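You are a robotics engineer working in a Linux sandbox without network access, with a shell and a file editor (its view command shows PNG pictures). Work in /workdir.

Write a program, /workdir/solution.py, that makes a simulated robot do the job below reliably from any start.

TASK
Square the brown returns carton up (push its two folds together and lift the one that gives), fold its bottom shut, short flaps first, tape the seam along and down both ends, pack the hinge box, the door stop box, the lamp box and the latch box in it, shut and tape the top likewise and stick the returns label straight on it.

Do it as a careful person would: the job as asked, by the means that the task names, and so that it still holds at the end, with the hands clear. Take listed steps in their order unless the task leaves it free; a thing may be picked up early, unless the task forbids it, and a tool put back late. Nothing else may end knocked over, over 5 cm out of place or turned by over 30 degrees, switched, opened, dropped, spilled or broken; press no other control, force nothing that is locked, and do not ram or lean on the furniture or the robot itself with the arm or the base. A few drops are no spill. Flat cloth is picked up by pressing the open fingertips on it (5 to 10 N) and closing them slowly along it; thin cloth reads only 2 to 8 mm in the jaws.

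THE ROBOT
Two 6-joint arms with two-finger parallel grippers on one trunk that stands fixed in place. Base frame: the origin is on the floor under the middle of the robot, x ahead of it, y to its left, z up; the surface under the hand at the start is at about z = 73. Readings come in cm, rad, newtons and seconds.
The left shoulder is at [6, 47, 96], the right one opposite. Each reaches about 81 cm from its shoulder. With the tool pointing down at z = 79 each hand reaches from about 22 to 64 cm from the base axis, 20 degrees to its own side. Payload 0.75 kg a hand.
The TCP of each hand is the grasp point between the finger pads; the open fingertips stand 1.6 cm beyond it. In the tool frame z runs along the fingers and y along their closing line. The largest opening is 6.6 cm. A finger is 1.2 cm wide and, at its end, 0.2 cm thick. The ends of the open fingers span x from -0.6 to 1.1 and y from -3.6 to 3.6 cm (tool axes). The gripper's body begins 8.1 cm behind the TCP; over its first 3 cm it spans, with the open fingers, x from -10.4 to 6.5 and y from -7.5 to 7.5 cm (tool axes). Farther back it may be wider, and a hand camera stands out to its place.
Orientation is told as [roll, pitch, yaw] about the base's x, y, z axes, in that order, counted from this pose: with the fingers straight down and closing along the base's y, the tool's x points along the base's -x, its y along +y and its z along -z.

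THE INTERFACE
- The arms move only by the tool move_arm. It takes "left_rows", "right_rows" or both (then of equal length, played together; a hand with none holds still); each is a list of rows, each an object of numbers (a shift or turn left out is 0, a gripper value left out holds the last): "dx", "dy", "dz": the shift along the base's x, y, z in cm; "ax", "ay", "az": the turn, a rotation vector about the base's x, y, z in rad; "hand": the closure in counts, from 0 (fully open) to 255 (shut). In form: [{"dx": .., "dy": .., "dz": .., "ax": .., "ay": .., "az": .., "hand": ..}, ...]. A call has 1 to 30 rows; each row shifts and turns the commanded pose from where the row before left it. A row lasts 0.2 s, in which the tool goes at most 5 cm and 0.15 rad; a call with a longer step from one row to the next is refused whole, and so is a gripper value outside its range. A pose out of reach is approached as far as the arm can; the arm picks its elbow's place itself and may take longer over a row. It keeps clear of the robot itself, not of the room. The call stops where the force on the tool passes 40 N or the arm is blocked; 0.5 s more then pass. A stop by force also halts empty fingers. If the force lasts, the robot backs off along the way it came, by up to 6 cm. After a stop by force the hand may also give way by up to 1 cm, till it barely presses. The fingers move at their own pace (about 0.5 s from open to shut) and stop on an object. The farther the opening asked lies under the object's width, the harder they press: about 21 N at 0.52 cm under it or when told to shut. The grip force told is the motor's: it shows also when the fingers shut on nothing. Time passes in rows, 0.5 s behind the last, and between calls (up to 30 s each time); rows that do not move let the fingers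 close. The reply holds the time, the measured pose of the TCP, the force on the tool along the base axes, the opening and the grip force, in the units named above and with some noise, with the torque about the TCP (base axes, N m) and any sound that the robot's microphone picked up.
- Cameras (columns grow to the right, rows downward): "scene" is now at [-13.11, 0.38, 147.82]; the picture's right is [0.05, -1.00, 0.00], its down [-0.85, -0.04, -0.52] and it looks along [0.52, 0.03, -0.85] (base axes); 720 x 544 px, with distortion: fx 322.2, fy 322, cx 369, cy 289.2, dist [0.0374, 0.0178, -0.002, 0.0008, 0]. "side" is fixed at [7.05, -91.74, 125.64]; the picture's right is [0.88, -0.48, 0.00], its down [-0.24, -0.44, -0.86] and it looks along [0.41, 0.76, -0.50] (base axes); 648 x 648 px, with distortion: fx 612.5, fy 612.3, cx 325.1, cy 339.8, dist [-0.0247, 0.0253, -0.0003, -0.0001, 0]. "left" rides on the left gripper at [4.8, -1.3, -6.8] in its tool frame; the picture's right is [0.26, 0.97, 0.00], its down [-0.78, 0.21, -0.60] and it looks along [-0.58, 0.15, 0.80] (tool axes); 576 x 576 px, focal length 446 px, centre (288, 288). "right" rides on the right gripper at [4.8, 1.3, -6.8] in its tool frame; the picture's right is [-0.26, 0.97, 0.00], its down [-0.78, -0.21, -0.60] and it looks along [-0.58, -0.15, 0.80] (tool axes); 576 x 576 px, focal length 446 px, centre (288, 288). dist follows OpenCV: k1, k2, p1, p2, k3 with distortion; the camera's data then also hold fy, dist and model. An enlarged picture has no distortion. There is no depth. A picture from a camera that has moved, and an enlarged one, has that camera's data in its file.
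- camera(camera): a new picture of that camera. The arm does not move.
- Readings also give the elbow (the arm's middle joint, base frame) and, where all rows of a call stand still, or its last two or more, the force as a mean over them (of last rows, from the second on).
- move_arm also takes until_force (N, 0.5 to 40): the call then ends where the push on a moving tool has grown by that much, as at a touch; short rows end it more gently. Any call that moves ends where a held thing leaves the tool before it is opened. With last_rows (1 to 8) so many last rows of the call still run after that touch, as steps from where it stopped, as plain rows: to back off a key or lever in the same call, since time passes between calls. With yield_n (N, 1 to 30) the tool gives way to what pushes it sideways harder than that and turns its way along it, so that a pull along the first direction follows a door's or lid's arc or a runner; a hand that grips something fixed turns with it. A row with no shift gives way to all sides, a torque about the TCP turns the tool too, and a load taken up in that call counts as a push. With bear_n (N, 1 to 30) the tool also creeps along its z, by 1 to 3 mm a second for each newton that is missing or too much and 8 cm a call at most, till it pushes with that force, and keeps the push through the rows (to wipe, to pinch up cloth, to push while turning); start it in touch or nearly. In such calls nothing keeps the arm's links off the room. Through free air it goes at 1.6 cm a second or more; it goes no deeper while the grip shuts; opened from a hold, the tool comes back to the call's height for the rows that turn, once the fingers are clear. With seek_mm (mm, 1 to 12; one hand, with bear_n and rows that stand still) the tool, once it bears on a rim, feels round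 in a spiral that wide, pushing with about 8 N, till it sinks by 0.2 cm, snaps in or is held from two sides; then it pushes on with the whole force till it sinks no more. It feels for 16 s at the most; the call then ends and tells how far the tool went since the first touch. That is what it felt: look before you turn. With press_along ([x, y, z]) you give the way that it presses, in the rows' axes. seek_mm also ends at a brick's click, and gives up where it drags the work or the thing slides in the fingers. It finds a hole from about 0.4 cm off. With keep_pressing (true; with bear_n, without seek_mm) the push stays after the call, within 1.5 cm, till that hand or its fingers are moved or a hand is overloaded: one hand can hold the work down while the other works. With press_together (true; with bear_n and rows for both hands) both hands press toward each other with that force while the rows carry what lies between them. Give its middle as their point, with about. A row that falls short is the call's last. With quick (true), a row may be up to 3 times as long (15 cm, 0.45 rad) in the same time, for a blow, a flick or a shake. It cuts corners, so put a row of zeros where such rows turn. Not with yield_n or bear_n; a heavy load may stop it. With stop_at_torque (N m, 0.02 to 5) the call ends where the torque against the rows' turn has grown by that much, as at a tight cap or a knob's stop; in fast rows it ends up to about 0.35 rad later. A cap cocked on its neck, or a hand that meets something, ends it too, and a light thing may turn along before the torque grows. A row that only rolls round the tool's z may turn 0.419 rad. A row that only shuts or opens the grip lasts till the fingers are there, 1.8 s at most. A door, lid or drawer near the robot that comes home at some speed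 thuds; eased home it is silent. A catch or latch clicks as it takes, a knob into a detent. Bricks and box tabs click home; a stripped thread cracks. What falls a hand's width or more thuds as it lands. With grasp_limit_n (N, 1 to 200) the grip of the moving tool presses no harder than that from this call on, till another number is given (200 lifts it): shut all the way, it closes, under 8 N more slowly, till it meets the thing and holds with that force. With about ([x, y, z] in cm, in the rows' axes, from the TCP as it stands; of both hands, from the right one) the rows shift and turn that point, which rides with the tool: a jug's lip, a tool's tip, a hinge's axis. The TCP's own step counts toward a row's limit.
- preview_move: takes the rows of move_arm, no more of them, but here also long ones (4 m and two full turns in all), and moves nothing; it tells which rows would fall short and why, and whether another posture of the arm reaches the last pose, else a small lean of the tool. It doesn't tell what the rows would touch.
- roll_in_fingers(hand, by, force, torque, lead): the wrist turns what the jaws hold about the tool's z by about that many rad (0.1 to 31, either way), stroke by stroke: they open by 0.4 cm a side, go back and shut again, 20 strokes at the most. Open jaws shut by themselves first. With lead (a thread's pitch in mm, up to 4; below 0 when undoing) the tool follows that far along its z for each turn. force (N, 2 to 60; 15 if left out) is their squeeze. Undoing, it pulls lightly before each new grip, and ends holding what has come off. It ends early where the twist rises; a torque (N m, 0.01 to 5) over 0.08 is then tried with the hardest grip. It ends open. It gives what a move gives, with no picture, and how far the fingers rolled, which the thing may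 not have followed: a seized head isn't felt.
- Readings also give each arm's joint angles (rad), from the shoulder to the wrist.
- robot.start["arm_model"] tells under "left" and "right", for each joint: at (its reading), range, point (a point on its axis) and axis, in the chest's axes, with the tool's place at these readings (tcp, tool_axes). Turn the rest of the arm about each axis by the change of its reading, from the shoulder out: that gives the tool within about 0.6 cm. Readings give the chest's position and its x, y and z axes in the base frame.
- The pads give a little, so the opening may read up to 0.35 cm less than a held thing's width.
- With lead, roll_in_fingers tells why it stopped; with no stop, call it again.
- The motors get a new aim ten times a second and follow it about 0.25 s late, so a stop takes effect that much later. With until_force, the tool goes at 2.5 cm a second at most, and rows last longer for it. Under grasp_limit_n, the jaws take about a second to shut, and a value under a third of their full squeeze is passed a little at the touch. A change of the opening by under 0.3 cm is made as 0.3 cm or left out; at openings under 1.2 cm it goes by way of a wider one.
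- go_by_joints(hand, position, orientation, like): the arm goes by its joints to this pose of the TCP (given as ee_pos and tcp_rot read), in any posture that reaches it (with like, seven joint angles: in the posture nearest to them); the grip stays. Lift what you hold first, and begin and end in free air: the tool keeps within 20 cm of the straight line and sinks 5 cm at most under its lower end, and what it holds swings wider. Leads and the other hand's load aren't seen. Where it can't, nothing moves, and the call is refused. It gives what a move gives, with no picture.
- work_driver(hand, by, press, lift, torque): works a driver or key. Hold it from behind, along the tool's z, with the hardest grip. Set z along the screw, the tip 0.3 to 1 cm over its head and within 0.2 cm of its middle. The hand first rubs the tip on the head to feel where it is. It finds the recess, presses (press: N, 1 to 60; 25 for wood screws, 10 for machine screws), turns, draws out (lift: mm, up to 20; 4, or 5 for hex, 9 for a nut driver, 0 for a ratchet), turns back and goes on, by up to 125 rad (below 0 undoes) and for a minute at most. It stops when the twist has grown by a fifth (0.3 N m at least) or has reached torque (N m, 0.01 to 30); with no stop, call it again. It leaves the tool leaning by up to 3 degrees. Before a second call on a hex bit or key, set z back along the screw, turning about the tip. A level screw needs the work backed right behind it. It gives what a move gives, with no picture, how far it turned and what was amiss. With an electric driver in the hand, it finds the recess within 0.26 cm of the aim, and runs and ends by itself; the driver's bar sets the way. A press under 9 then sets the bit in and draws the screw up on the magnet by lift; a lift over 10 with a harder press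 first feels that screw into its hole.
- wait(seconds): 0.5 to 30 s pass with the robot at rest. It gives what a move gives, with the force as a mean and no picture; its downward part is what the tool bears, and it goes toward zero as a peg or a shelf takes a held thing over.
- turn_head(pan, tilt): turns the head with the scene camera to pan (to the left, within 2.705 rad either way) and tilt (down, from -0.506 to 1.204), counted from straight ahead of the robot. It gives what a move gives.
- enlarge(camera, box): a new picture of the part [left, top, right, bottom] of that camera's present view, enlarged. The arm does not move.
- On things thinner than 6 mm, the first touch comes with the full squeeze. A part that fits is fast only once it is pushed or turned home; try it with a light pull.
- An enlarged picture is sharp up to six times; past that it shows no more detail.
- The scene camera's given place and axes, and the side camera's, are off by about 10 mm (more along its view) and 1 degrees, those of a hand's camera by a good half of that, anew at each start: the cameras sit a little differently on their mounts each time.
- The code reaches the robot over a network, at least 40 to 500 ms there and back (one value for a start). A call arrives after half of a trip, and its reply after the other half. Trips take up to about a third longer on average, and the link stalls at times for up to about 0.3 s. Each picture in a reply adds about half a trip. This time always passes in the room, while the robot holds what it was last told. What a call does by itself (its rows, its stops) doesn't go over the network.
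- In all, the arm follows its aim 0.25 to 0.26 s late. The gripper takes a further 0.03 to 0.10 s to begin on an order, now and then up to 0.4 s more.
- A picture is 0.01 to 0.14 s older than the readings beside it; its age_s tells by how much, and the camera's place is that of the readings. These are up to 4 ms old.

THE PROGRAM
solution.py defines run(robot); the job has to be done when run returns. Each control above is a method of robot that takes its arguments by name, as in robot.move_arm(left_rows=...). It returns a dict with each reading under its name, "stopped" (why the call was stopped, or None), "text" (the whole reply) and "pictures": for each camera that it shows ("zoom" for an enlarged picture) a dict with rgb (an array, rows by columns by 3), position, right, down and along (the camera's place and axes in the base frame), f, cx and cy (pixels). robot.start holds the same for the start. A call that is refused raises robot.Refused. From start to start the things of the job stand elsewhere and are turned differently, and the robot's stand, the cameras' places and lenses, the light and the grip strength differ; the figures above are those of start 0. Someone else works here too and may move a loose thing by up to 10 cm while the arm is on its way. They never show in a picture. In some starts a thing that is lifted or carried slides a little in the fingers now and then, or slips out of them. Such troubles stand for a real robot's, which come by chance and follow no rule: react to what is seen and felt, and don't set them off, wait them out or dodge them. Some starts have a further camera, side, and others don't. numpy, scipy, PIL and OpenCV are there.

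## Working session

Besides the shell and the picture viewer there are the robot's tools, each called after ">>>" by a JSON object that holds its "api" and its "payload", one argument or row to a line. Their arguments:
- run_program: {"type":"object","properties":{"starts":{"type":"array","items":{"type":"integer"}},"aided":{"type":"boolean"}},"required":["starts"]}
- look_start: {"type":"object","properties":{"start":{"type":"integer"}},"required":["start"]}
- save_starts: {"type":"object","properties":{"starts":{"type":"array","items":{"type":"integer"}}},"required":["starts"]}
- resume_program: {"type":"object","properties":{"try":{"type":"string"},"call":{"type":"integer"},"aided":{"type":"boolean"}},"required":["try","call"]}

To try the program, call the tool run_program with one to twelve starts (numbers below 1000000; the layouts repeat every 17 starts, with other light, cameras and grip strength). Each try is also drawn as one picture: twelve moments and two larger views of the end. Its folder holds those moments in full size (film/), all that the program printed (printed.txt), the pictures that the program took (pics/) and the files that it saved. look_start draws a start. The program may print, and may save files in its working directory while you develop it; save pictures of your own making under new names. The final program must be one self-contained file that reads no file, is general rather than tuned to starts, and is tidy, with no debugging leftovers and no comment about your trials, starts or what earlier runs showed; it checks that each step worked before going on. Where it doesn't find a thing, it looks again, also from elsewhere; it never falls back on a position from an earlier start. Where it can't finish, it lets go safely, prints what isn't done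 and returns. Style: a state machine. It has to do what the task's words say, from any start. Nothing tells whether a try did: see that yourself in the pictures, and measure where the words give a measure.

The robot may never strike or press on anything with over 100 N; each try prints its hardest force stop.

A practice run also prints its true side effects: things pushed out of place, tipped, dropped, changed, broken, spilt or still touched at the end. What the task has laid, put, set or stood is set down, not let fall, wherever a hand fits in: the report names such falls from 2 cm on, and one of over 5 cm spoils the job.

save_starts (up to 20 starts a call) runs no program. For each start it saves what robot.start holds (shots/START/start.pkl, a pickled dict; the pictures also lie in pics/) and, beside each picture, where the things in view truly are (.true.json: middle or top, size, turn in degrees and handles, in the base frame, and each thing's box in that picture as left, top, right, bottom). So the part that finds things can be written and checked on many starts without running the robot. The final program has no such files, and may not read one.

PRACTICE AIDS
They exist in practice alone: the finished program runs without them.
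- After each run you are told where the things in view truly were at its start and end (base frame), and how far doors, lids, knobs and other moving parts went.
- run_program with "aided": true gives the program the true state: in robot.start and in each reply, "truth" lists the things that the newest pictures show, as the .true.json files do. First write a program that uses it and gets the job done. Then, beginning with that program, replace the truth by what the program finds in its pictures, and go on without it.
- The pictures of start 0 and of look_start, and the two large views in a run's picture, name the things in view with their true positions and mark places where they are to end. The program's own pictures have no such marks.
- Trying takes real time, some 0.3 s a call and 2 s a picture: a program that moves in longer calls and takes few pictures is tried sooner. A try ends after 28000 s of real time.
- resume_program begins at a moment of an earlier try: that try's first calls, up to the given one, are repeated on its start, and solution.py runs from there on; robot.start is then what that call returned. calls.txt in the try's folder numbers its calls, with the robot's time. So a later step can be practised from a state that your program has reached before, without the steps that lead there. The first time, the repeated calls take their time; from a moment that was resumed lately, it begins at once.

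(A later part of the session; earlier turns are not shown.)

View /workdir/v/a.png

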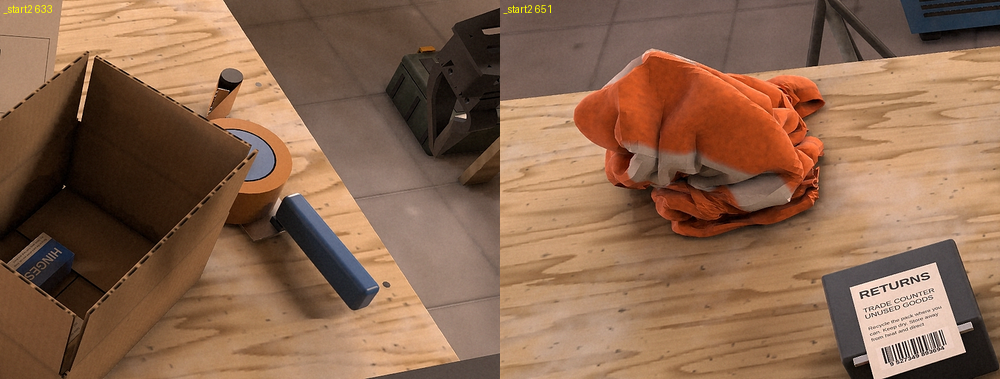

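>>> {"api": "run_program", "payload": {
  "starts": [21,22,24,26,27,28,12,30,33,17,19,20],
  "aided": true
}}

```text
start 21: the program ran to its end; ended at 1513 s after 1090 calls; force stops 2, the hardest at 40 N; side effects: none; picture: runs/104_start21/film.png
truly, at the start (base frame, cm): brown returns carton middle [46.1, -14.3, 73.2], turned -106.0 degrees; hinge box middle [29.7, 10.4, 74.9], turned 8.0 degrees; brown returns carton inside top [41.8, -13.1, 81.8], turned -106.0 degrees; door stop box middle [39.8, 11.8, 75.4], turned 8.0 degrees; lamp box middle [28.6, 18.1, 76.3], turned 8.0 degrees; latch box middle [38.7, 19.7, 75.1], turned 8.0 degrees; returns label middle [52.4, 7.9, 80.5], turned -78.0 degrees; brown returns carton left bottom flap middle [38.4, -8.5, 73.9], turned to 0.0 degrees (shut 90.0, open 0.0); brown returns carton front bottom flap middle [37.1, -11.7, 73.2], turned to 0.0 degrees (shut 90.0, open 0.0); brown returns carton left wall middle [47.1, -10.9, 73.9], turned to 2.0 degrees (shut 90.0, open 0.0); spares tray middle [34.3, 15.1, 73.6], turned 8.0 degrees; brown returns carton back bottom flap middle [32.5, -28.1, 74.2], turned to 0.0 degrees (shut 90.0, open 0.0); brown returns carton back wall middle [41.5, -30.6, 74.2], turned to 178.0 degrees (shut 90.0, open 0.0); brown returns carton left top flap middle [55.7, -13.3, 73.9], turned to 0.0 degrees (shut 90.0, open 0.0); brown returns carton front top flap middle [55.2, -16.8, 73.2], turned to 0.0 degrees (shut 90.0, open 0.0); label feeder middle [55.0, 8.4, 76.7], turned -78.0 degrees
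truly, at the end (base frame, cm): brown returns carton middle [45.5, -17.1, 78.2], turned -55.0 degrees; hinge box middle [40.8, -20.3, 74.8], turned -55.0 degrees; brown returns carton inside top [38.4, -22.1, 73.8], turned -55.0 degrees; door stop box middle [36.3, -14.9, 75.7], turned -55.0 degrees; lamp box middle [31.2, -18.4, 76.6], turned -54.0 degrees; latch box middle [35.7, -24.1, 75.2], turned 127.0 degrees; returns label middle [34.9, -23.4, 83.5], turned -144.0 degrees; blue tape gun middle [44.4, -60.5, 75.9], turned 0.0 degrees; brown returns carton right top flap middle [42.8, -28.2, 82.9], turned to 89.9 degrees (shut 90.0, open 0.0); brown returns carton back top flap middle [34.4, -24.1, 83.3], turned to 90.2 degrees (shut 90.0, open 0.0); brown returns carton back wall middle [30.9, -26.6, 78.2], turned to 88.1 degrees (shut 90.0, open 0.0); brown returns carton right wall middle [45.2, -31.8, 78.2], turned to 91.9 degrees (shut 90.0, open 0.0); brown returns carton back bottom flap middle [34.4, -24.1, 73.2], turned to 90.0 degrees (shut 90.0, open 0.0); brown returns carton front top flap middle [41.9, -19.6, 83.3], turned to 90.2 degrees (shut 90.0, open 0.0); brown returns carton left top flap middle [33.5, -15.5, 82.9], turned to 89.9 degrees (shut 90.0, open 0.0)
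truly, parts that move: brown returns carton left bottom flap turns from 90 (shut) to 0 (open) degrees: 0 at the start, 0 to 97.3 on the way, 89.7 at the end; brown returns carton front bottom flap turns from 90 (shut) to 0 (open) degrees: 0 at the start, -1.6 to 90.3 on the way, 90 at the end; brown returns carton left wall turns from 90 (shut) to 0 (open) degrees: 2 at the start, 2 to 132.8 on the way, 91.9 at the end; brown returns carton back bottom flap turns from 90 (shut) to 0 (open) degrees: 0 at the start, -28.7 to 90.3 on the way, 90 at the end; brown returns carton back wall turns from 90 (shut) to 0 (open) degrees: 178 at the start, 47.2 to 178 on the way, 88.1 at the end; brown returns carton left top flap turns from 90 (shut) to 0 (open) degrees: 0 at the start, -1.4 to 96.1 on the way, 89.9 at the end; brown returns carton front top flap turns from 90 (shut) to 0 (open) degrees: 0 at the start, -3.7 to 90.3 on the way, 90.2 at the end; brown returns carton back top flap turns from 90 (shut) to 0 (open) degrees: 0 at the start, -4.3 to 90.3 on the way, 90.2 at the end

start 22: the program ran to its end; ended at 1898 s after 1108 calls; force stops 0; side effects: none; picture: runs/104_start22/film.png
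truly, at the start (base frame, cm): brown returns carton middle [46.9, -21.0, 73.2], turned -90.0 degrees; hinge box middle [36.1, 9.9, 74.9], turned 12.0 degrees; brown returns carton inside top [42.4, -21.0, 81.8], turned -90.0 degrees; door stop box middle [46.1, 12.0, 75.4], turned 12.0 degrees; lamp box middle [34.5, 17.5, 76.3], turned 12.0 degrees; latch box middle [44.5, 19.8, 75.1], turned 12.0 degrees; returns label middle [59.0, 9.5, 80.5], turned -65.0 degrees; brown returns carton left bottom flap middle [37.9, -17.6, 73.9], turned to 0.0 degrees (shut 90.0, open 0.0); brown returns carton front bottom flap middle [37.5, -21.1, 73.2], turned to 0.0 degrees (shut 90.0, open 0.0); brown returns carton left wall middle [46.9, -17.5, 73.9], turned to 2.0 degrees (shut 90.0, open 0.0); brown returns carton back bottom flap middle [37.6, -38.1, 74.2], turned to 0.0 degrees (shut 90.0, open 0.0); brown returns carton back wall middle [47.0, -38.0, 74.2], turned to 178.0 degrees (shut 90.0, open 0.0); brown returns carton right bottom flap middle [38.0, -41.6, 73.5], turned to -0.0 degrees (shut 90.0, open 0.0); brown returns carton left top flap middle [55.9, -17.5, 73.9], turned to 0.0 degrees (shut 90.0, open 0.0); brown returns carton front top flap middle [56.3, -21.0, 73.2], turned to 0.0 degrees (shut 90.0, open 0.0); spares tray middle [40.4, 14.9, 73.6], turned 12.0 degrees
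truly, at the end (base frame, cm): brown returns carton middle [45.8, -16.8, 78.2], turned -58.0 degrees; hinge box middle [41.6, -20.0, 75.0], turned -54.0 degrees; brown returns carton inside top [38.4, -21.3, 73.8], turned -58.0 degrees; door stop box middle [37.3, -13.9, 75.7], turned -57.0 degrees; lamp box middle [31.8, -17.8, 76.6], turned -59.0 degrees; latch box middle [35.9, -23.6, 75.2], turned -57.0 degrees; returns label middle [34.6, -23.0, 83.5], turned -148.0 degrees; blue tape gun middle [47.9, -57.4, 75.9], turned 1.0 degrees; brown returns carton right top flap middle [42.5, -28.1, 82.9], turned to 90.0 degrees (shut 90.0, open 0.0); brown returns carton back top flap middle [34.7, -23.7, 83.3], turned to 90.2 degrees (shut 90.0, open 0.0); brown returns carton back wall middle [31.1, -26.0, 78.2], turned to 90.4 degrees (shut 90.0, open 0.0); brown returns carton right wall middle [44.8, -31.7, 78.2], turned to 89.6 degrees (shut 90.0, open 0.0); brown returns carton right bottom flap middle [42.5, -28.1, 73.5], turned to 89.7 degrees (shut 90.0, open 0.0); brown returns carton back bottom flap middle [34.7, -23.7, 73.2], turned to 90.0 degrees (shut 90.0, open 0.0); brown returns carton front top flap middle [42.1, -19.0, 83.3], turned to 90.2 degrees (shut 90.0, open 0.0); brown returns carton left top flap middle [34.3, -14.6, 82.9], turned to 90.0 degrees (shut 90.0, open 0.0)
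truly, parts that move: brown returns carton left bottom flap turns from 90 (shut) to 0 (open) degrees: 0 at the start, -0.1 to 109.1 on the way, 89.7 at the end; brown returns carton front bottom flap turns from 90 (shut) to 0 (open) degrees: 0 at the start, -0.7 to 90.3 on the way, 90 at the end; brown returns carton left wall turns from 90 (shut) to 0 (open) degrees: 2 at the start, 2 to 135 on the way, 89.6 at the end; brown returns carton back bottom flap turns from 90 (shut) to 0 (open) degrees: 0 at the start, -14.1 to 90.5 on the way, 90 at the end; brown returns carton back wall turns from 90 (shut) to 0 (open) degrees: 178 at the start, 45 to 178 on the way, 90.4 at the end; brown returns carton right bottom flap turns from 90 (shut) to 0 (open) degrees: -0 at the start, -0.1 to 165.2 on the way, 89.7 at the end; brown returns carton left top flap turns from 90 (shut) to 0 (open) degrees: 0 at the start, -1.4 to 96.6 on the way, 90 at the end; brown returns carton front top flap turns from 90 (shut) to 0 (open) degrees: 0 at the start, -3 to 90.4 on the way, 90.2 at the end

start 24: the program ran to its end; ended at 919 s after 687 calls; force stops 0; side effects: none; picture: runs/104_start24/film.png
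truly, at the start (base frame, cm): brown returns carton middle [45.1, -24.9, 73.2], turned -78.0 degrees; hinge box middle [42.0, 8.3, 74.9], turned 96.0 degrees; brown returns carton inside top [40.7, -25.8, 81.8], turned -78.0 degrees; door stop box middle [40.9, 18.4, 75.4], turned 96.0 degrees; lamp box middle [34.2, 7.4, 76.3], turned 96.0 degrees; latch box middle [32.9, 17.5, 75.1], turned 96.0 degrees; returns label middle [51.8, 9.9, 80.5], turned -83.0 degrees; brown returns carton left bottom flap middle [35.6, -23.3, 73.9], turned to 0.0 degrees (shut 90.0, open 0.0); brown returns carton front bottom flap middle [35.9, -26.8, 73.2], turned to 0.0 degrees (shut 90.0, open 0.0); brown returns carton left wall middle [44.4, -21.5, 73.9], turned to 2.0 degrees (shut 90.0, open 0.0); brown returns carton back bottom flap middle [39.4, -43.5, 74.2], turned to 0.0 degrees (shut 90.0, open 0.0); spares tray middle [37.4, 13.0, 73.6], turned 96.0 degrees; brown returns carton back wall middle [48.6, -41.5, 74.2], turned to 178.0 degrees (shut 90.0, open 0.0); brown returns carton left top flap middle [53.2, -19.6, 73.9], turned to 0.0 degrees (shut 90.0, open 0.0); brown returns carton front top flap middle [54.3, -23.0, 73.2], turned to 0.0 degrees (shut 90.0, open 0.0); brown returns carton right bottom flap middle [40.5, -46.8, 73.5], turned to -0.0 degrees (shut 90.0, open 0.0)
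truly, at the end (base frame, cm): brown returns carton middle [43.5, -24.4, 78.2], turned -57.0 degrees; hinge box middle [42.0, 8.3, 74.9], turned 96.0 degrees; brown returns carton inside top [36.2, -29.2, 73.8], turned -57.0 degrees; door stop box middle [40.9, 18.4, 75.4], turned 96.0 degrees; lamp box middle [34.2, 7.4, 76.3], turned 96.0 degrees; latch box middle [32.9, 17.5, 75.1], turned 96.0 degrees; returns label middle [51.8, 9.9, 80.5], turned -83.0 degrees; brown returns carton back top flap middle [28.9, -34.0, 87.6], turned to -1.5 degrees (shut 90.0, open 0.0); brown returns carton right top flap middle [42.9, -39.4, 87.2], turned to 0.7 degrees (shut 90.0, open 0.0); brown returns carton back wall middle [29.0, -34.0, 78.2], turned to 90.3 degrees (shut 90.0, open 0.0); brown returns carton right wall middle [42.9, -39.4, 78.2], turned to 89.7 degrees (shut 90.0, open 0.0); blue tape gun middle [47.4, -59.6, 75.9], turned -3.0 degrees; brown returns carton right bottom flap middle [40.5, -35.8, 73.6], turned to 89.9 degrees (shut 90.0, open 0.0); brown returns carton back bottom flap middle [32.6, -31.6, 73.2], turned to 90.2 degrees (shut 90.0, open 0.0); brown returns carton front top flap middle [43.6, -24.4, 87.6], turned to -1.4 degrees (shut 90.0, open 0.0); brown returns carton left top flap middle [29.6, -18.9, 87.2], turned to -0.9 degrees (shut 90.0, open 0.0)
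truly, parts that move: brown returns carton left bottom flap turns from 90 (shut) to 0 (open) degrees: 0 at the start, -0.2 to 100.9 on the way, 89.9 at the end; brown returns carton front bottom flap turns from 90 (shut) to 0 (open) degrees: 0 at the start, 0 to 90.3 on the way, 90.2 at the end; brown returns carton left wall turns from 90 (shut) to 0 (open) degrees: 2 at the start, 2 to 135 on the way, 89.7 at the end; brown returns carton back bottom flap turns from 90 (shut) to 0 (open) degrees: 0 at the start, -15.1 to 90.3 on the way, 90.2 at the end; brown returns carton back wall turns from 90 (shut) to 0 (open) degrees: 178 at the start, 45 to 178 on the way, 90.3 at the end; brown returns carton left top flap turns from 90 (shut) to 0 (open) degrees: 0 at the start, -1.4 to 0 on the way, -0.9 at the end; brown returns carton front top flap turns from 90 (shut) to 0 (open) degrees: 0 at the start, -2.9 to 1.9 on the way, -1.4 at the end; brown returns carton right bottom flap turns from 90 (shut) to 0 (open) degrees: -0 at the start, -0.9 to 163.6 on the way, 89.9 at the end

start 26: the program ran to its end; ended at 258 s after 174 calls; force stops 0; side effects: none; picture: runs/104_start26/film.png
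truly, at the start (base frame, cm): brown returns carton middle [43.1, -12.8, 73.2], turned -91.0 degrees; hinge box middle [29.1, 18.1, 74.9], turned -69.0 degrees; brown returns carton inside top [38.6, -12.7, 81.8], turned -91.0 degrees; door stop box middle [32.9, 8.6, 75.4], turned -69.0 degrees; lamp box middle [36.4, 20.9, 76.3], turned -69.0 degrees; latch box middle [40.3, 11.5, 75.1], turned -69.0 degrees; returns label middle [52.4, 22.3, 80.5], turned -114.0 degrees; spares tray middle [34.7, 14.7, 73.6], turned -69.0 degrees; brown returns carton left bottom flap middle [34.2, -9.1, 73.9], turned to 0.0 degrees (shut 90.0, open 0.0); brown returns carton front bottom flap middle [33.7, -12.6, 73.2], turned to 0.0 degrees (shut 90.0, open 0.0); label feeder middle [54.7, 21.2, 76.7], turned -114.0 degrees; brown returns carton back bottom flap middle [33.3, -29.6, 74.2], turned to 0.0 degrees (shut 90.0, open 0.0); brown returns carton left wall middle [43.2, -9.3, 73.9], turned to 2.0 degrees (shut 90.0, open 0.0); brown returns carton back wall middle [42.7, -29.8, 74.2], turned to 178.0 degrees (shut 90.0, open 0.0); brown returns carton right bottom flap middle [33.6, -33.1, 73.5], turned to -0.0 degrees (shut 90.0, open 0.0); brown returns carton right wall middle [42.6, -33.3, 73.5], turned to 2.0 degrees (shut 90.0, open 0.0)
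truly, at the end (base frame, cm): brown returns carton middle [46.0, -9.6, 73.2], turned -89.0 degrees; hinge box middle [29.1, 18.2, 74.9], turned -69.0 degrees; brown returns carton inside top [41.5, -9.7, 81.8], turned -89.0 degrees; door stop box middle [32.9, 8.7, 75.4], turned -69.0 degrees; lamp box middle [36.4, 21.0, 76.3], turned -69.0 degrees; latch box middle [40.3, 11.6, 75.1], turned -69.0 degrees; returns label middle [52.4, 22.3, 80.5], turned -114.0 degrees; blue tape gun middle [42.1, -50.8, 75.9], turned 13.0 degrees; brown returns carton right bottom flap middle [37.5, -30.1, 75.2], turned to -0.0 degrees (shut 90.0, open 0.0); brown returns carton back bottom flap middle [37.0, -26.3, 77.6], turned to 0.0 degrees (shut 90.0, open 0.0); brown returns carton right wall middle [46.5, -29.9, 75.2], turned to 13.7 degrees (shut 90.0, open 0.0); brown returns carton back wall middle [46.4, -26.1, 77.6], turned to 166.3 degrees (shut 90.0, open 0.0)
truly, parts that move: brown returns carton left bottom flap turns from 90 (shut) to 0 (open) degrees: 0 at the start, 0 to 0 on the way, 0 at the end; brown returns carton front bottom flap turns from 90 (shut) to 0 (open) degrees: 0 at the start, 0 to 0 on the way, 0 at the end; brown returns carton back bottom flap turns from 90 (shut) to 0 (open) degrees: 0 at the start, 0 to 0 on the way, 0 at the end; brown returns carton left wall turns from 90 (shut) to 0 (open) degrees: 2 at the start, 2 to 69.7 on the way, 13.7 at the end; brown returns carton back wall turns from 90 (shut) to 0 (open) degrees: 178 at the start, 110.3 to 178 on the way, 166.3 at the end; brown returns carton right bottom flap turns from 90 (shut) to 0 (open) degrees: -0 at the start, -0 to -0 on the way, -0 at the end; brown returns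 carton right wall turns from 90 (shut) to 0 (open) degrees: 2 at the start, 2 to 69.7 on the way, 13.7 at the end; brown returns carton left top flap turns from 90 (shut) to 0 (open) degrees: 0 at the start, 0 to 0 on the way, 0 at the end

start 27: the program ran to its end; ended at 1151 s after 774 calls; force stops 0; side effects: none; picture: runs/104_start27/film.png
truly, at the start (base frame, cm): brown returns carton middle [46.4, -12.9, 73.2], turned -96.0 degrees; hinge box middle [42.6, 11.1, 74.9], turned 117.0 degrees; brown returns carton inside top [41.9, -12.4, 81.8], turned -96.0 degrees; door stop box middle [37.9, 20.2, 75.4], turned 117.0 degrees; lamp box middle [35.7, 7.5, 76.3], turned 117.0 degrees; latch box middle [30.8, 16.5, 75.1], turned 117.0 degrees; returns label middle [54.8, 13.7, 80.5], turned -86.0 degrees; brown returns carton front bottom flap middle [37.0, -11.9, 73.2], turned to 0.0 degrees (shut 90.0, open 0.0); brown returns carton left bottom flap middle [37.8, -8.4, 73.9], turned to 0.0 degrees (shut 90.0, open 0.0); brown returns carton left wall middle [46.7, -9.4, 73.9], turned to 2.0 degrees (shut 90.0, open 0.0); brown returns carton back bottom flap middle [35.3, -28.8, 74.2], turned to 0.0 degrees (shut 90.0, open 0.0); brown returns carton back wall middle [44.6, -29.8, 74.2], turned to 178.0 degrees (shut 90.0, open 0.0); brown returns carton right bottom flap middle [35.3, -32.3, 73.5], turned to -0.0 degrees (shut 90.0, open 0.0); spares tray middle [36.6, 13.9, 73.6], turned 117.0 degrees; brown returns carton left top flap middle [55.7, -10.3, 73.9], turned to 0.0 degrees (shut 90.0, open 0.0); brown returns carton front top flap middle [55.7, -13.9, 73.2], turned to 0.0 degrees (shut 90.0, open 0.0)
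truly, at the end (base frame, cm): brown returns carton middle [45.3, -17.9, 78.2], turned -60.0 degrees; hinge box middle [41.0, -21.3, 75.0], turned 119.0 degrees; brown returns carton inside top [37.7, -22.2, 73.8], turned -60.0 degrees; door stop box middle [37.2, -14.9, 75.7], turned 122.0 degrees; lamp box middle [31.1, -18.4, 76.6], turned 120.0 degrees; latch box middle [34.9, -24.2, 75.2], turned 119.0 degrees; returns label middle [33.9, -23.3, 83.5], turned -150.0 degrees; blue tape gun middle [45.0, -52.9, 75.9], turned 25.0 degrees; brown returns carton right top flap middle [41.6, -29.0, 82.9], turned to 89.9 degrees (shut 90.0, open 0.0); brown returns carton back top flap middle [33.9, -24.4, 83.3], turned to 90.2 degrees (shut 90.0, open 0.0); brown returns carton right wall middle [43.8, -32.8, 78.2], turned to 89.8 degrees (shut 90.0, open 0.0); brown returns carton back wall middle [30.2, -26.5, 78.2], turned to 90.2 degrees (shut 90.0, open 0.0); brown returns carton right bottom flap middle [41.6, -29.0, 73.5], turned to 89.7 degrees (shut 90.0, open 0.0); brown returns carton front top flap middle [41.5, -20.0, 83.3], turned to 90.2 degrees (shut 90.0, open 0.0); brown returns carton back bottom flap middle [33.9, -24.4, 73.2], turned to 90.0 degrees (shut 90.0, open 0.0); brown returns carton left top flap middle [33.8, -15.4, 82.9], turned to 89.9 degrees (shut 90.0, open 0.0)
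truly, parts that move: brown returns carton front bottom flap turns from 90 (shut) to 0 (open) degrees: 0 at the start, 0 to 90.3 on the way, 90 at the end; brown returns carton left bottom flap turns from 90 (shut) to 0 (open) degrees: 0 at the start, 0 to 101.1 on the way, 89.7 at the end; brown returns carton left wall turns from 90 (shut) to 0 (open) degrees: 2 at the start, 2 to 135 on the way, 89.8 at the end; brown returns carton back bottom flap turns from 90 (shut) to 0 (open) degrees: 0 at the start, -11.9 to 90.4 on the way, 90 at the end; brown returns carton back wall turns from 90 (shut) to 0 (open) degrees: 178 at the start, 45 to 178 on the way, 90.2 at the end; brown returns carton right bottom flap turns from 90 (shut) to 0 (open) degrees: -0 at the start, -0 to 162.9 on the way, 89.7 at the end; brown returns carton left top flap turns from 90 (shut) to 0 (open) degrees: 0 at the start, -1.4 to 97.9 on the way, 89.9 at the end; brown returns carton front top flap turns from 90 (shut) to 0 (open) degrees: 0 at the start, -2.9 to 90.3 on the way, 90.2 at the end

start 28: the program ran to its end; ended at 1476 s after 969 calls; force stops 0; side effects: none; picture: runs/104_start28/film.png
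truly, at the start (base frame, cm): brown returns carton middle [41.1, -25.9, 73.2], turned -65.0 degrees; hinge box middle [36.5, 5.3, 74.9], turned 85.0 degrees; brown returns carton inside top [37.1, -27.7, 81.8], turned -65.0 degrees; door stop box middle [37.4, 15.5, 75.4], turned 85.0 degrees; lamp box middle [28.7, 6.0, 76.3], turned 85.0 degrees; latch box middle [29.4, 16.2, 75.1], turned 85.0 degrees; returns label middle [49.1, 4.7, 80.5], turned -69.0 degrees; spares tray middle [33.0, 10.9, 73.6], turned 85.0 degrees; label feeder middle [51.6, 5.6, 76.7], turned -69.0 degrees; brown returns carton left wall middle [39.7, -22.7, 73.9], turned to 2.0 degrees (shut 90.0, open 0.0); brown returns carton left bottom flap middle [31.5, -26.4, 73.9], turned to 0.0 degrees (shut 90.0, open 0.0); brown returns carton front bottom flap middle [32.6, -29.8, 73.2], turned to 0.0 degrees (shut 90.0, open 0.0); brown returns carton left top flap middle [47.8, -18.9, 73.9], turned to 0.0 degrees (shut 90.0, open 0.0); brown returns carton front top flap middle [49.7, -21.9, 73.2], turned to 0.0 degrees (shut 90.0, open 0.0); brown returns carton back wall middle [48.2, -41.3, 74.2], turned to 178.0 degrees (shut 90.0, open 0.0); brown returns carton back bottom flap middle [39.7, -45.2, 74.2], turned to 0.0 degrees (shut 90.0, open 0.0)
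truly, at the end (base frame, cm): brown returns carton middle [45.6, -16.4, 78.2], turned -56.0 degrees; hinge box middle [41.2, -19.7, 74.8], turned -57.0 degrees; brown returns carton inside top [38.4, -21.3, 73.8], turned -56.0 degrees; door stop box middle [36.6, -13.8, 75.7], turned 125.0 degrees; lamp box middle [31.5, -17.4, 76.6], turned 122.0 degrees; latch box middle [36.0, -23.5, 75.2], turned -56.0 degrees; returns label middle [49.1, 4.7, 80.5], turned -69.0 degrees; blue tape gun middle [42.9, -65.6, 75.9], turned 0.0 degrees; brown returns carton right top flap middle [42.8, -27.6, 82.9], turned to 89.9 degrees (shut 90.0, open 0.0); brown returns carton back top flap middle [34.6, -23.4, 83.3], turned to 90.2 degrees (shut 90.0, open 0.0); brown returns carton back wall middle [31.1, -25.9, 78.2], turned to 88.9 degrees (shut 90.0, open 0.0); brown returns carton right wall middle [45.2, -31.2, 78.2], turned to 91.1 degrees (shut 90.0, open 0.0); brown returns carton right bottom flap middle [42.8, -27.6, 73.5], turned to 89.7 degrees (shut 90.0, open 0.0); brown returns carton back bottom flap middle [34.6, -23.4, 73.2], turned to 90.0 degrees (shut 90.0, open 0.0); brown returns carton front top flap middle [42.0, -18.8, 83.3], turned to 90.2 degrees (shut 90.0, open 0.0); brown returns carton left top flap middle [33.8, -14.7, 82.9], turned to 89.9 degrees (shut 90.0, open 0.0)
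truly, parts that move: brown returns carton left wall turns from 90 (shut) to 0 (open) degrees: 2 at the start, 2 to 125.7 on the way, 91.1 at the end; brown returns carton left bottom flap turns from 90 (shut) to 0 (open) degrees: 0 at the start, 0 to 111.2 on the way, 89.7 at the end; brown returns carton front bottom flap turns from 90 (shut) to 0 (open) degrees: 0 at the start, -1.9 to 90.3 on the way, 90 at the end; brown returns carton left top flap turns from 90 (shut) to 0 (open) degrees: 0 at the start, -1.6 to 100.1 on the way, 89.9 at the end; brown returns carton front top flap turns from 90 (shut) to 0 (open) degrees: 0 at the start, -2.9 to 90.3 on the way, 90.2 at the end; brown returns carton back wall turns from 90 (shut) to 0 (open) degrees: 178 at the start, 54.3 to 178 on the way, 88.9 at the end; brown returns carton back bottom flap turns from 90 (shut) to 0 (open) degrees: 0 at the start, -26.5 to 90.7 on the way, 90 at the end; brown returns carton back top flap turns from 90 (shut) to 0 (open) degrees: 0 at the start, -15.5 to 90.3 on the way, 90.2 at the end

start 12: the program ran to its end; ended at 1947 s after 1231 calls; force stops 0; side effects: none; picture: runs/104_start12/film.png
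truly, at the start (base frame, cm): brown returns carton middle [45.7, -17.2, 73.2], turned -96.0 degrees; hinge box middle [32.2, 16.0, 74.9], turned -99.0 degrees; brown returns carton inside top [41.3, -16.7, 81.8], turned -96.0 degrees; door stop box middle [30.6, 5.9, 75.4], turned -99.0 degrees; lamp box middle [39.9, 14.8, 76.3], turned -99.0 degrees; latch box middle [38.5, 4.7, 75.1], turned -99.0 degrees; returns label middle [54.4, 10.2, 80.5], turned -107.0 degrees; spares tray middle [35.3, 10.3, 73.6], turned -99.0 degrees; label feeder middle [56.9, 9.4, 76.7], turned -107.0 degrees; brown returns carton left bottom flap middle [37.2, -12.7, 73.9], turned to 0.0 degrees (shut 90.0, open 0.0); brown returns carton back bottom flap middle [34.6, -33.0, 74.2], turned to 0.0 degrees (shut 90.0, open 0.0); brown returns carton left wall middle [46.1, -13.7, 73.9], turned to 2.0 degrees (shut 90.0, open 0.0); brown returns carton front bottom flap middle [36.4, -16.2, 73.2], turned to 0.0 degrees (shut 90.0, open 0.0); brown returns carton back wall middle [43.9, -34.1, 74.2], turned to 178.0 degrees (shut 90.0, open 0.0); brown returns carton left top flap middle [55.1, -14.7, 73.9], turned to 0.0 degrees (shut 90.0, open 0.0); brown returns carton back top flap middle [53.2, -35.1, 74.2], turned to 0.0 degrees (shut 90.0, open 0.0)
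truly, at the end (base frame, cm): brown returns carton middle [45.4, -18.5, 78.2], turned -61.0 degrees; hinge box middle [40.2, -21.6, 74.8], turned 118.0 degrees; brown returns carton inside top [37.8, -22.7, 73.8], turned -61.0 degrees; door stop box middle [36.8, -15.5, 75.7], turned -56.0 degrees; lamp box middle [30.8, -17.4, 76.6], turned -38.0 degrees; latch box middle [35.3, -24.9, 75.2], turned -60.0 degrees; returns label middle [33.8, -23.7, 83.5], turned -151.0 degrees; blue tape gun middle [43.6, -65.1, 75.9], turned 4.0 degrees; brown returns carton right top flap middle [41.7, -29.3, 82.9], turned to 90.0 degrees (shut 90.0, open 0.0); brown returns carton back top flap middle [33.8, -24.5, 83.3], turned to 90.3 degrees (shut 90.0, open 0.0); brown returns carton right wall middle [43.7, -33.2, 78.2], turned to 91.4 degrees (shut 90.0, open 0.0); brown returns carton back wall middle [30.0, -26.6, 78.2], turned to 88.6 degrees (shut 90.0, open 0.0); brown returns carton front top flap middle [41.6, -20.6, 83.3], turned to 90.2 degrees (shut 90.0, open 0.0); brown returns carton back bottom flap middle [33.8, -24.5, 73.2], turned to 90.0 degrees (shut 90.0, open 0.0); brown returns carton left top flap middle [33.7, -15.7, 82.9], turned to 90.0 degrees (shut 90.0, open 0.0)
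truly, parts that move: brown returns carton left bottom flap turns from 90 (shut) to 0 (open) degrees: 0 at the start, 0 to 102.6 on the way, 89.7 at the end; brown returns carton back bottom flap turns from 90 (shut) to 0 (open) degrees: 0 at the start, -11.9 to 90.3 on the way, 90 at the end; brown returns carton left wall turns from 90 (shut) to 0 (open) degrees: 2 at the start, 2 to 135 on the way, 91.4 at the end; brown returns carton front bottom flap turns from 90 (shut) to 0 (open) degrees: 0 at the start, -0.9 to 90.3 on the way, 90 at the end; brown returns carton back wall turns from 90 (shut) to 0 (open) degrees: 178 at the start, 45 to 178 on the way, 88.6 at the end; brown returns carton left top flap turns from 90 (shut) to 0 (open) degrees: 0 at the start, -1.4 to 100.9 on the way, 90 at the end; brown returns carton back top flap turns from 90 (shut) to 0 (open) degrees: 0 at the start, -1.2 to 90.3 on the way, 90.3 at the end; brown returns carton front top flap turns from 90 (shut) to 0 (open) degrees: 0 at the start, -2.9 to 90.3 on the way, 90.2 at the end

start 30: the program ran to its end; ended at 1991 s after 1272 calls; force stops 0; side effects: none; picture: runs/104_start30/film.png
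truly, at the start (base frame, cm): brown returns carton middle [50.0, -15.8, 73.2], turned -107.0 degrees; hinge box middle [43.9, 16.2, 74.9], turned 90.0 degrees; brown returns carton inside top [45.7, -14.5, 81.8], turned -107.0 degrees; door stop box middle [43.8, 26.4, 75.4], turned 90.0 degrees; lamp box middle [36.1, 16.2, 76.3], turned 90.0 degrees; latch box middle [35.8, 26.4, 75.1], turned 90.0 degrees; returns label middle [57.8, 10.4, 80.5], turned -75.0 degrees; brown returns carton left bottom flap middle [42.4, -9.8, 73.9], turned to 0.0 degrees (shut 90.0, open 0.0); brown returns carton front bottom flap middle [41.0, -13.1, 73.2], turned to 0.0 degrees (shut 90.0, open 0.0); brown returns carton back bottom flap middle [36.0, -29.3, 74.2], turned to 0.0 degrees (shut 90.0, open 0.0); brown returns carton left wall middle [51.0, -12.4, 73.9], turned to 2.0 degrees (shut 90.0, open 0.0); brown returns carton right bottom flap middle [35.4, -32.8, 73.5], turned to -0.0 degrees (shut 90.0, open 0.0); brown returns carton back wall middle [45.0, -32.0, 74.2], turned to 178.0 degrees (shut 90.0, open 0.0); spares tray middle [39.9, 21.4, 73.6], turned 90.0 degrees; brown returns carton left top flap middle [59.6, -15.1, 73.9], turned to 0.0 degrees (shut 90.0, open 0.0); brown returns carton front top flap middle [58.9, -18.6, 73.2], turned to 0.0 degrees (shut 90.0, open 0.0)
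truly, at the end (base frame, cm): brown returns carton middle [44.9, -16.8, 78.2], turned -58.0 degrees; hinge box middle [40.1, -20.3, 74.8], turned 123.0 degrees; brown returns carton inside top [37.5, -21.4, 73.8], turned -58.0 degrees; door stop box middle [37.0, -13.6, 75.7], turned -52.0 degrees; lamp box middle [30.9, -17.8, 76.6], turned -57.0 degrees; latch box middle [35.0, -23.6, 75.2], turned -58.0 degrees; returns label middle [34.2, -22.9, 83.5], turned -147.0 degrees; blue tape gun middle [45.1, -53.7, 75.9], turned 9.0 degrees; brown returns carton right top flap middle [41.8, -28.1, 82.9], turned to 89.9 degrees (shut 90.0, open 0.0); brown returns carton back top flap middle [33.9, -23.9, 83.3], turned to 90.2 degrees (shut 90.0, open 0.0); brown returns carton back wall middle [30.3, -26.2, 78.2], turned to 90.5 degrees (shut 90.0, open 0.0); brown returns carton right wall middle [44.1, -31.8, 78.2], turned to 89.5 degrees (shut 90.0, open 0.0); brown returns carton right bottom flap middle [41.8, -28.1, 73.5], turned to 89.7 degrees (shut 90.0, open 0.0); brown returns carton back bottom flap middle [33.9, -23.9, 73.2], turned to 90.0 degrees (shut 90.0, open 0.0); brown returns carton front top flap middle [41.2, -19.1, 83.3], turned to 90.2 degrees (shut 90.0, open 0.0); spares tray middle [39.8, 21.4, 73.6], turned 90.0 degrees
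truly, parts that move: brown returns carton left bottom flap turns from 90 (shut) to 0 (open) degrees: 0 at the start, 0 to 109 on the way, 89.7 at the end; brown returns carton front bottom flap turns from 90 (shut) to 0 (open) degrees: 0 at the start, -1.5 to 90.3 on the way, 90 at the end; brown returns carton back bottom flap turns from 90 (shut) to 0 (open) degrees: 0 at the start, -20.3 to 90.3 on the way, 90 at the end; brown returns carton left wall turns from 90 (shut) to 0 (open) degrees: 2 at the start, 2 to 132.7 on the way, 89.5 at the end; brown returns carton right bottom flap turns from 90 (shut) to 0 (open) degrees: -0 at the start, -0 to 156.3 on the way, 89.7 at the end; brown returns carton back wall turns from 90 (shut) to 0 (open) degrees: 178 at the start, 47.3 to 178 on the way, 90.5 at the end; brown returns carton left top flap turns from 90 (shut) to 0 (open) degrees: 0 at the start, -1.6 to 98.7 on the way, 89.9 at the end; brown returns carton front top flap turns from 90 (shut) to 0 (open) degrees: 0 at the start, -4.1 to 90.3 on the way, 90.2 at the end

start 33: the program ran to its end; ended at 977 s after 564 calls; force stops 0; side effects: none; picture: runs/104_start33/film.png
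truly, at the start (base frame, cm): brown returns carton middle [44.1, -11.3, 73.2], turned -76.0 degrees; hinge box middle [45.2, 33.6, 74.9], turned -175.0 degrees; brown returns carton inside top [39.7, -12.4, 81.8], turned -76.0 degrees; door stop box middle [35.0, 32.8, 75.4], turned -175.0 degrees; lamp box middle [45.8, 25.8, 76.3], turned -175.0 degrees; latch box middle [35.7, 24.8, 75.1], turned -175.0 degrees; returns label middle [58.5, 22.5, 80.5], turned -106.0 degrees; brown returns carton left bottom flap middle [34.5, -10.0, 73.9], turned to 0.0 degrees (shut 90.0, open 0.0); brown returns carton front bottom flap middle [34.9, -13.5, 73.2], turned to 0.0 degrees (shut 90.0, open 0.0); brown returns carton left wall middle [43.2, -7.9, 73.9], turned to 2.0 degrees (shut 90.0, open 0.0); spares tray middle [40.3, 29.2, 73.6], turned -175.0 degrees; brown returns carton left top flap middle [52.0, -5.8, 73.9], turned to 0.0 degrees (shut 90.0, open 0.0); brown returns carton back bottom flap middle [38.9, -30.0, 74.2], turned to 0.0 degrees (shut 90.0, open 0.0); brown returns carton front top flap middle [53.2, -9.1, 73.2], turned to 0.0 degrees (shut 90.0, open 0.0); brown returns carton back wall middle [48.0, -27.8, 74.2], turned to 178.0 degrees (shut 90.0, open 0.0); label feeder middle [61.0, 21.8, 76.7], turned -106.0 degrees
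truly, at the end (base frame, cm): brown returns carton middle [36.7, -22.3, 86.6], turned -54.0 degrees; hinge box middle [45.2, 33.6, 74.9], turned -175.0 degrees; brown returns carton inside top [43.7, -17.2, 91.1], turned -54.0 degrees; door stop box middle [35.0, 32.8, 75.4], turned -175.0 degrees; lamp box middle [45.8, 25.8, 76.3], turned -175.0 degrees; latch box middle [35.7, 24.8, 75.1], turned -175.0 degrees; returns label middle [58.5, 22.5, 80.5], turned -106.0 degrees; blue tape gun middle [49.1, -46.9, 75.9], turned 6.0 degrees; brown returns carton front bottom flap middle [39.3, -20.5, 94.6], turned to 48.0 degrees (shut 90.0, open 0.0); spares tray middle [40.3, 29.2, 73.6], turned -175.0 degrees; brown returns carton right bottom flap middle [48.5, -23.7, 91.3], turned to 89.8 degrees (shut 90.0, open 0.0); brown returns carton front top flap middle [36.8, -22.3, 77.3], turned to 0.6 degrees (shut 90.0, open 0.0)
truly, parts that move: brown returns carton left bottom flap turns from 90 (shut) to 0 (open) degrees: 0 at the start, -0.1 to 110.4 on the way, 88 at the end; brown returns carton front bottom flap turns from 90 (shut) to 0 (open) degrees: 0 at the start, -0.3 to 90.3 on the way, 48 at the end; brown returns carton left wall turns from 90 (shut) to 0 (open) degrees: 2 at the start, 2 to 135 on the way, 89 at the end; brown returns carton left top flap turns from 90 (shut) to 0 (open) degrees: 0 at the start, -1.4 to 2.8 on the way, 1.2 at the end; brown returns carton back bottom flap turns from 90 (shut) to 0 (open) degrees: 0 at the start, -15.4 to 90.4 on the way, 46.5 at the end; brown returns carton front top flap turns from 90 (shut) to 0 (open) degrees: 0 at the start, -0.1 to 2.2 on the way, 0.6 at the end; brown returns carton back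 wall turns from 90 (shut) to 0 (open) degrees: 178 at the start, 45 to 178 on the way, 91 at the end; brown returns carton back top flap turns from 90 (shut) to 0 (open) degrees: 0 at the start, -0.8 to 5.5 on the way, 1.1 at the end

start 17: the program ran to its end; ended at 1363 s after 836 calls; force stops 0; side effects: none; picture: runs/104_start17/film.png
truly, at the start (base frame, cm): brown returns carton middle [37.9, -21.5, 73.2], turned -76.0 degrees; hinge box middle [30.6, 16.3, 74.9], turned -87.0 degrees; brown returns carton inside top [33.5, -22.6, 81.8], turned -76.0 degrees; door stop box middle [31.1, 6.1, 75.4], turned -87.0 degrees; lamp box middle [38.4, 16.7, 76.3], turned -87.0 degrees; latch box middle [39.1, 6.6, 75.1], turned -87.0 degrees; returns label middle [50.4, 1.5, 80.5], turned -61.0 degrees; spares tray middle [34.9, 11.3, 73.6], turned -87.0 degrees; label feeder middle [52.7, 2.8, 76.7], turned -61.0 degrees; brown returns carton back wall middle [41.9, -38.1, 74.2], turned to 178.0 degrees (shut 90.0, open 0.0); brown returns carton back bottom flap middle [32.7, -40.3, 74.2], turned to 0.0 degrees (shut 90.0, open 0.0); brown returns carton right wall middle [42.7, -41.5, 73.5], turned to 2.0 degrees (shut 90.0, open 0.0); brown returns carton back top flap middle [51.0, -35.8, 74.2], turned to 0.0 degrees (shut 90.0, open 0.0); brown returns carton right bottom flap middle [33.9, -43.6, 73.5], turned to -0.0 degrees (shut 90.0, open 0.0); brown returns carton right top flap middle [51.4, -39.4, 73.5], turned to -0.0 degrees (shut 90.0, open 0.0); brown returns carton left wall middle [37.0, -18.1, 73.9], turned to 2.0 degrees (shut 90.0, open 0.0)
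truly, at the end (base frame, cm): brown returns carton middle [45.2, -19.1, 78.2], turned -60.0 degrees; hinge box middle [40.4, -22.0, 74.8], turned 120.0 degrees; brown returns carton inside top [37.7, -23.4, 73.8], turned -60.0 degrees; door stop box middle [36.9, -16.0, 75.7], turned -56.0 degrees; lamp box middle [30.5, -18.0, 76.6], turned -39.0 degrees; latch box middle [34.7, -25.5, 75.2], turned -61.0 degrees; returns label middle [34.0, -24.5, 83.5], turned -150.0 degrees; blue tape gun middle [43.2, -64.9, 75.9], turned 18.0 degrees; brown returns carton right top flap middle [41.6, -30.1, 82.9], turned to 90.0 degrees (shut 90.0, open 0.0); brown returns carton back top flap middle [33.8, -25.3, 83.3], turned to 90.2 degrees (shut 90.0, open 0.0); brown returns carton right wall middle [43.7, -33.9, 78.2], turned to 90.9 degrees (shut 90.0, open 0.0); brown returns carton back wall middle [30.0, -27.5, 78.2], turned to 89.1 degrees (shut 90.0, open 0.0); brown returns carton right bottom flap middle [41.6, -30.1, 73.5], turned to 89.7 degrees (shut 90.0, open 0.0); brown returns carton front top flap middle [41.5, -21.2, 83.3], turned to 90.2 degrees (shut 90.0, open 0.0); brown returns carton back bottom flap middle [33.8, -25.3, 73.2], turned to 90.0 degrees (shut 90.0, open 0.0); brown returns carton left top flap middle [33.6, -16.5, 82.9], turned to 90.0 degrees (shut 90.0, open 0.0)
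truly, parts that move: brown returns carton back wall turns from 90 (shut) to 0 (open) degrees: 178 at the start, 45.4 to 178 on the way, 89.1 at the end; brown returns carton back bottom flap turns from 90 (shut) to 0 (open) degrees: 0 at the start, -25.3 to 90.4 on the way, 90 at the end; brown returns carton right wall turns from 90 (shut) to 0 (open) degrees: 2 at the start, 2 to 134.6 on the way, 90.9 at the end; brown returns carton back top flap turns from 90 (shut) to 0 (open) degrees: 0 at the start, -9.2 to 90.3 on the way, 90.2 at the end; brown returns carton right bottom flap turns from 90 (shut) to 0 (open) degrees: -0 at the start, -1.5 to 163.5 on the way, 89.7 at the end; brown returns carton right top flap turns from 90 (shut) to 0 (open) degrees: -0 at the start, -0 to 161.7 on the way, 90 at the end; brown returns carton left wall turns from 90 (shut) to 0 (open) degrees: 2 at the start, 2 to 134.6 on the way, 90.9 at the end; brown returns carton front bottom flap turns from 90 (shut) to 0 (open) degrees: 0 at the start, -1.2 to 90.3 on the way, 90 at the end

start 19: the program ran to its end; ended at 1434 s after 797 calls; force stops 0; side effects: none; picture: runs/104_start19/film.png
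truly, at the start (base frame, cm): brown returns carton middle [37.4, -9.4, 73.2], turned -93.0 degrees; hinge box middle [29.4, 10.7, 74.9], turned 3.0 degrees; brown returns carton inside top [32.9, -9.1, 81.8], turned -93.0 degrees; door stop box middle [39.6, 11.2, 75.4], turned 3.0 degrees; lamp box middle [29.0, 18.5, 76.3], turned 3.0 degrees; latch box middle [39.2, 19.2, 75.1], turned 3.0 degrees; returns label middle [52.4, 18.9, 80.5], turned -77.0 degrees; brown returns carton left wall middle [37.6, -5.9, 73.9], turned to 2.0 degrees (shut 90.0, open 0.0); brown returns carton left bottom flap middle [28.6, -5.4, 73.9], turned to 0.0 degrees (shut 90.0, open 0.0); brown returns carton front bottom flap middle [28.0, -8.9, 73.2], turned to 0.0 degrees (shut 90.0, open 0.0); spares tray middle [34.4, 15.0, 73.6], turned 3.0 degrees; brown returns carton left top flap middle [46.6, -6.3, 73.9], turned to 0.0 degrees (shut 90.0, open 0.0); brown returns carton front top flap middle [46.8, -9.9, 73.2], turned to 0.0 degrees (shut 90.0, open 0.0); brown returns carton back wall middle [36.5, -26.3, 74.2], turned to 178.0 degrees (shut 90.0, open 0.0); brown returns carton back bottom flap middle [27.1, -25.8, 74.2], turned to 0.0 degrees (shut 90.0, open 0.0); brown returns carton back top flap middle [45.9, -26.8, 74.2], turned to 0.0 degrees (shut 90.0, open 0.0)
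truly, at the end (base frame, cm): brown returns carton middle [45.9, -16.3, 78.2], turned -56.0 degrees; hinge box middle [40.9, -19.5, 74.8], turned 123.0 degrees; brown returns carton inside top [38.7, -21.1, 73.8], turned -56.0 degrees; door stop box middle [37.1, -13.8, 75.7], turned -55.0 degrees; lamp box middle [31.7, -17.2, 76.6], turned -57.0 degrees; latch box middle [35.6, -23.0, 75.2], turned -56.0 degrees; returns label middle [34.7, -22.6, 83.5], turned -147.0 degrees; blue tape gun middle [43.7, -52.7, 75.9], turned 8.0 degrees; brown returns carton right top flap middle [43.0, -27.3, 82.8], turned to 90.9 degrees (shut 90.0, open 0.0); brown returns carton back top flap middle [34.7, -23.0, 83.3], turned to 90.3 degrees (shut 90.0, open 0.0); brown returns carton back wall middle [31.1, -25.4, 78.2], turned to 88.0 degrees (shut 90.0, open 0.0); brown returns carton right wall middle [45.2, -31.0, 78.2], turned to 92.0 degrees (shut 90.0, open 0.0); brown returns carton front top flap middle [42.3, -18.7, 83.3], turned to 90.2 degrees (shut 90.0, open 0.0); brown returns carton back bottom flap middle [34.7, -23.0, 73.2], turned to 90.0 degrees (shut 90.0, open 0.0); brown returns carton left top flap middle [34.0, -14.4, 82.9], turned to 90.0 degrees (shut 90.0, open 0.0)
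truly, parts that move: brown returns carton left wall turns from 90 (shut) to 0 (open) degrees: 2 at the start, 2 to 132 on the way, 92 at the end; brown returns carton left bottom flap turns from 90 (shut) to 0 (open) degrees: 0 at the start, -0.2 to 101.4 on the way, 89.7 at the end; brown returns carton front bottom flap turns from 90 (shut) to 0 (open) degrees: 0 at the start, -0.5 to 90.3 on the way, 90 at the end; brown returns carton left top flap turns from 90 (shut) to 0 (open) degrees: 0 at the start, -2.4 to 98.4 on the way, 90 at the end; brown returns carton front top flap turns from 90 (shut) to 0 (open) degrees: 0 at the start, -4.1 to 90.3 on the way, 90.2 at the end; brown returns carton back wall turns from 90 (shut) to 0 (open) degrees: 178 at the start, 48.1 to 178 on the way, 88 at the end; brown returns carton back bottom flap turns from 90 (shut) to 0 (open) degrees: 0 at the start, -25.6 to 90.4 on the way, 90 at the end; brown returns carton back top flap turns from 90 (shut) to 0 (open) degrees: 0 at the start, -1.7 to 90.3 on the way, 90.3 at the end

start 20: the program ran to its end; ended at 2453 s after 1367 calls; force stops 0; side effects: none; picture: runs/104_start20/film.png
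truly, at the start (base frame, cm): brown returns carton middle [47.0, -21.8, 73.2], turned -90.0 degrees; hinge box middle [32.9, 17.4, 74.9], turned -71.0 degrees; brown returns carton inside top [42.5, -21.8, 81.8], turned -90.0 degrees; door stop box middle [36.2, 7.8, 75.4], turned -71.0 degrees; lamp box middle [40.3, 19.9, 76.3], turned -71.0 degrees; latch box middle [43.8, 10.3, 75.1], turned -71.0 degrees; returns label middle [56.9, 5.7, 80.5], turned -90.0 degrees; spares tray middle [38.4, 13.8, 73.6], turned -71.0 degrees; brown returns carton front bottom flap middle [37.6, -21.8, 73.2], turned to 0.0 degrees (shut 90.0, open 0.0); brown returns carton left bottom flap middle [38.0, -18.3, 73.9], turned to 0.0 degrees (shut 90.0, open 0.0); brown returns carton back bottom flap middle [37.6, -38.8, 74.2], turned to 0.0 degrees (shut 90.0, open 0.0); brown returns carton left wall middle [47.0, -18.3, 73.9], turned to 2.0 degrees (shut 90.0, open 0.0); brown returns carton back wall middle [47.0, -38.8, 74.2], turned to 178.0 degrees (shut 90.0, open 0.0); brown returns carton right bottom flap middle [38.0, -42.3, 73.5], turned to -0.0 degrees (shut 90.0, open 0.0); label feeder middle [59.5, 5.7, 76.7], turned -90.0 degrees; brown returns carton right wall middle [47.0, -42.3, 73.5], turned to 2.0 degrees (shut 90.0, open 0.0)
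truly, at the end (base frame, cm): brown returns carton middle [45.4, -17.5, 78.2], turned -61.0 degrees; hinge box middle [40.6, -20.5, 75.0], turned 119.0 degrees; brown returns carton inside top [37.8, -21.7, 73.8], turned -61.0 degrees; door stop box middle [37.3, -14.0, 75.7], turned 130.0 degrees; lamp box middle [30.7, -16.1, 76.6], turned -37.0 degrees; latch box middle [34.8, -23.7, 75.0], turned -60.0 degrees; returns label middle [34.0, -23.1, 83.5], turned -152.0 degrees; brown returns carton right top flap middle [41.6, -28.6, 82.9], turned to 90.0 degrees (shut 90.0, open 0.0); brown returns carton right wall middle [43.7, -32.4, 78.2], turned to 89.7 degrees (shut 90.0, open 0.0); brown returns carton back top flap middle [34.0, -23.9, 83.3], turned to 90.2 degrees (shut 90.0, open 0.0); brown returns carton back wall middle [30.2, -26.0, 78.2], turned to 90.3 degrees (shut 90.0, open 0.0); blue tape gun middle [48.2, -65.8, 75.9], turned 9.0 degrees; brown returns carton right bottom flap middle [41.6, -28.6, 73.5], turned to 89.7 degrees (shut 90.0, open 0.0); brown returns carton front top flap middle [41.6, -19.6, 83.3], turned to 90.2 degrees (shut 90.0, open 0.0); brown returns carton back bottom flap middle [34.0, -23.9, 73.2], turned to 90.0 degrees (shut 90.0, open 0.0); brown returns carton left top flap middle [34.0, -14.8, 82.9], turned to 90.0 degrees (shut 90.0, open 0.0)
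truly, parts that move: brown returns carton front bottom flap turns from 90 (shut) to 0 (open) degrees: 0 at the start, 0 to 90.3 on the way, 90 at the end; brown returns carton left bottom flap turns from 90 (shut) to 0 (open) degrees: 0 at the start, -0.1 to 105.2 on the way, 89.7 at the end; brown returns carton back bottom flap turns from 90 (shut) to 0 (open) degrees: 0 at the start, -14 to 90.3 on the way, 90 at the end; brown returns carton left wall turns from 90 (shut) to 0 (open) degrees: 2 at the start, 2 to 135 on the way, 89.7 at the end; brown returns carton back wall turns from 90 (shut) to 0 (open) degrees: 178 at the start, 45 to 178 on the way, 90.3 at the end; brown returns carton right bottom flap turns from 90 (shut) to 0 (open) degrees: -0 at the start, -0 to 166.2 on the way, 89.7 at the end; brown returns carton right wall turns from 90 (shut) to 0 (open) degrees: 2 at the start, 2 to 135 on the way, 89.7 at the end; brown returns carton left top flap turns from 90 (shut) to 0 (open) degrees: 0 at the start, -1.4 to 96.1 on the way, 90 at the end
```

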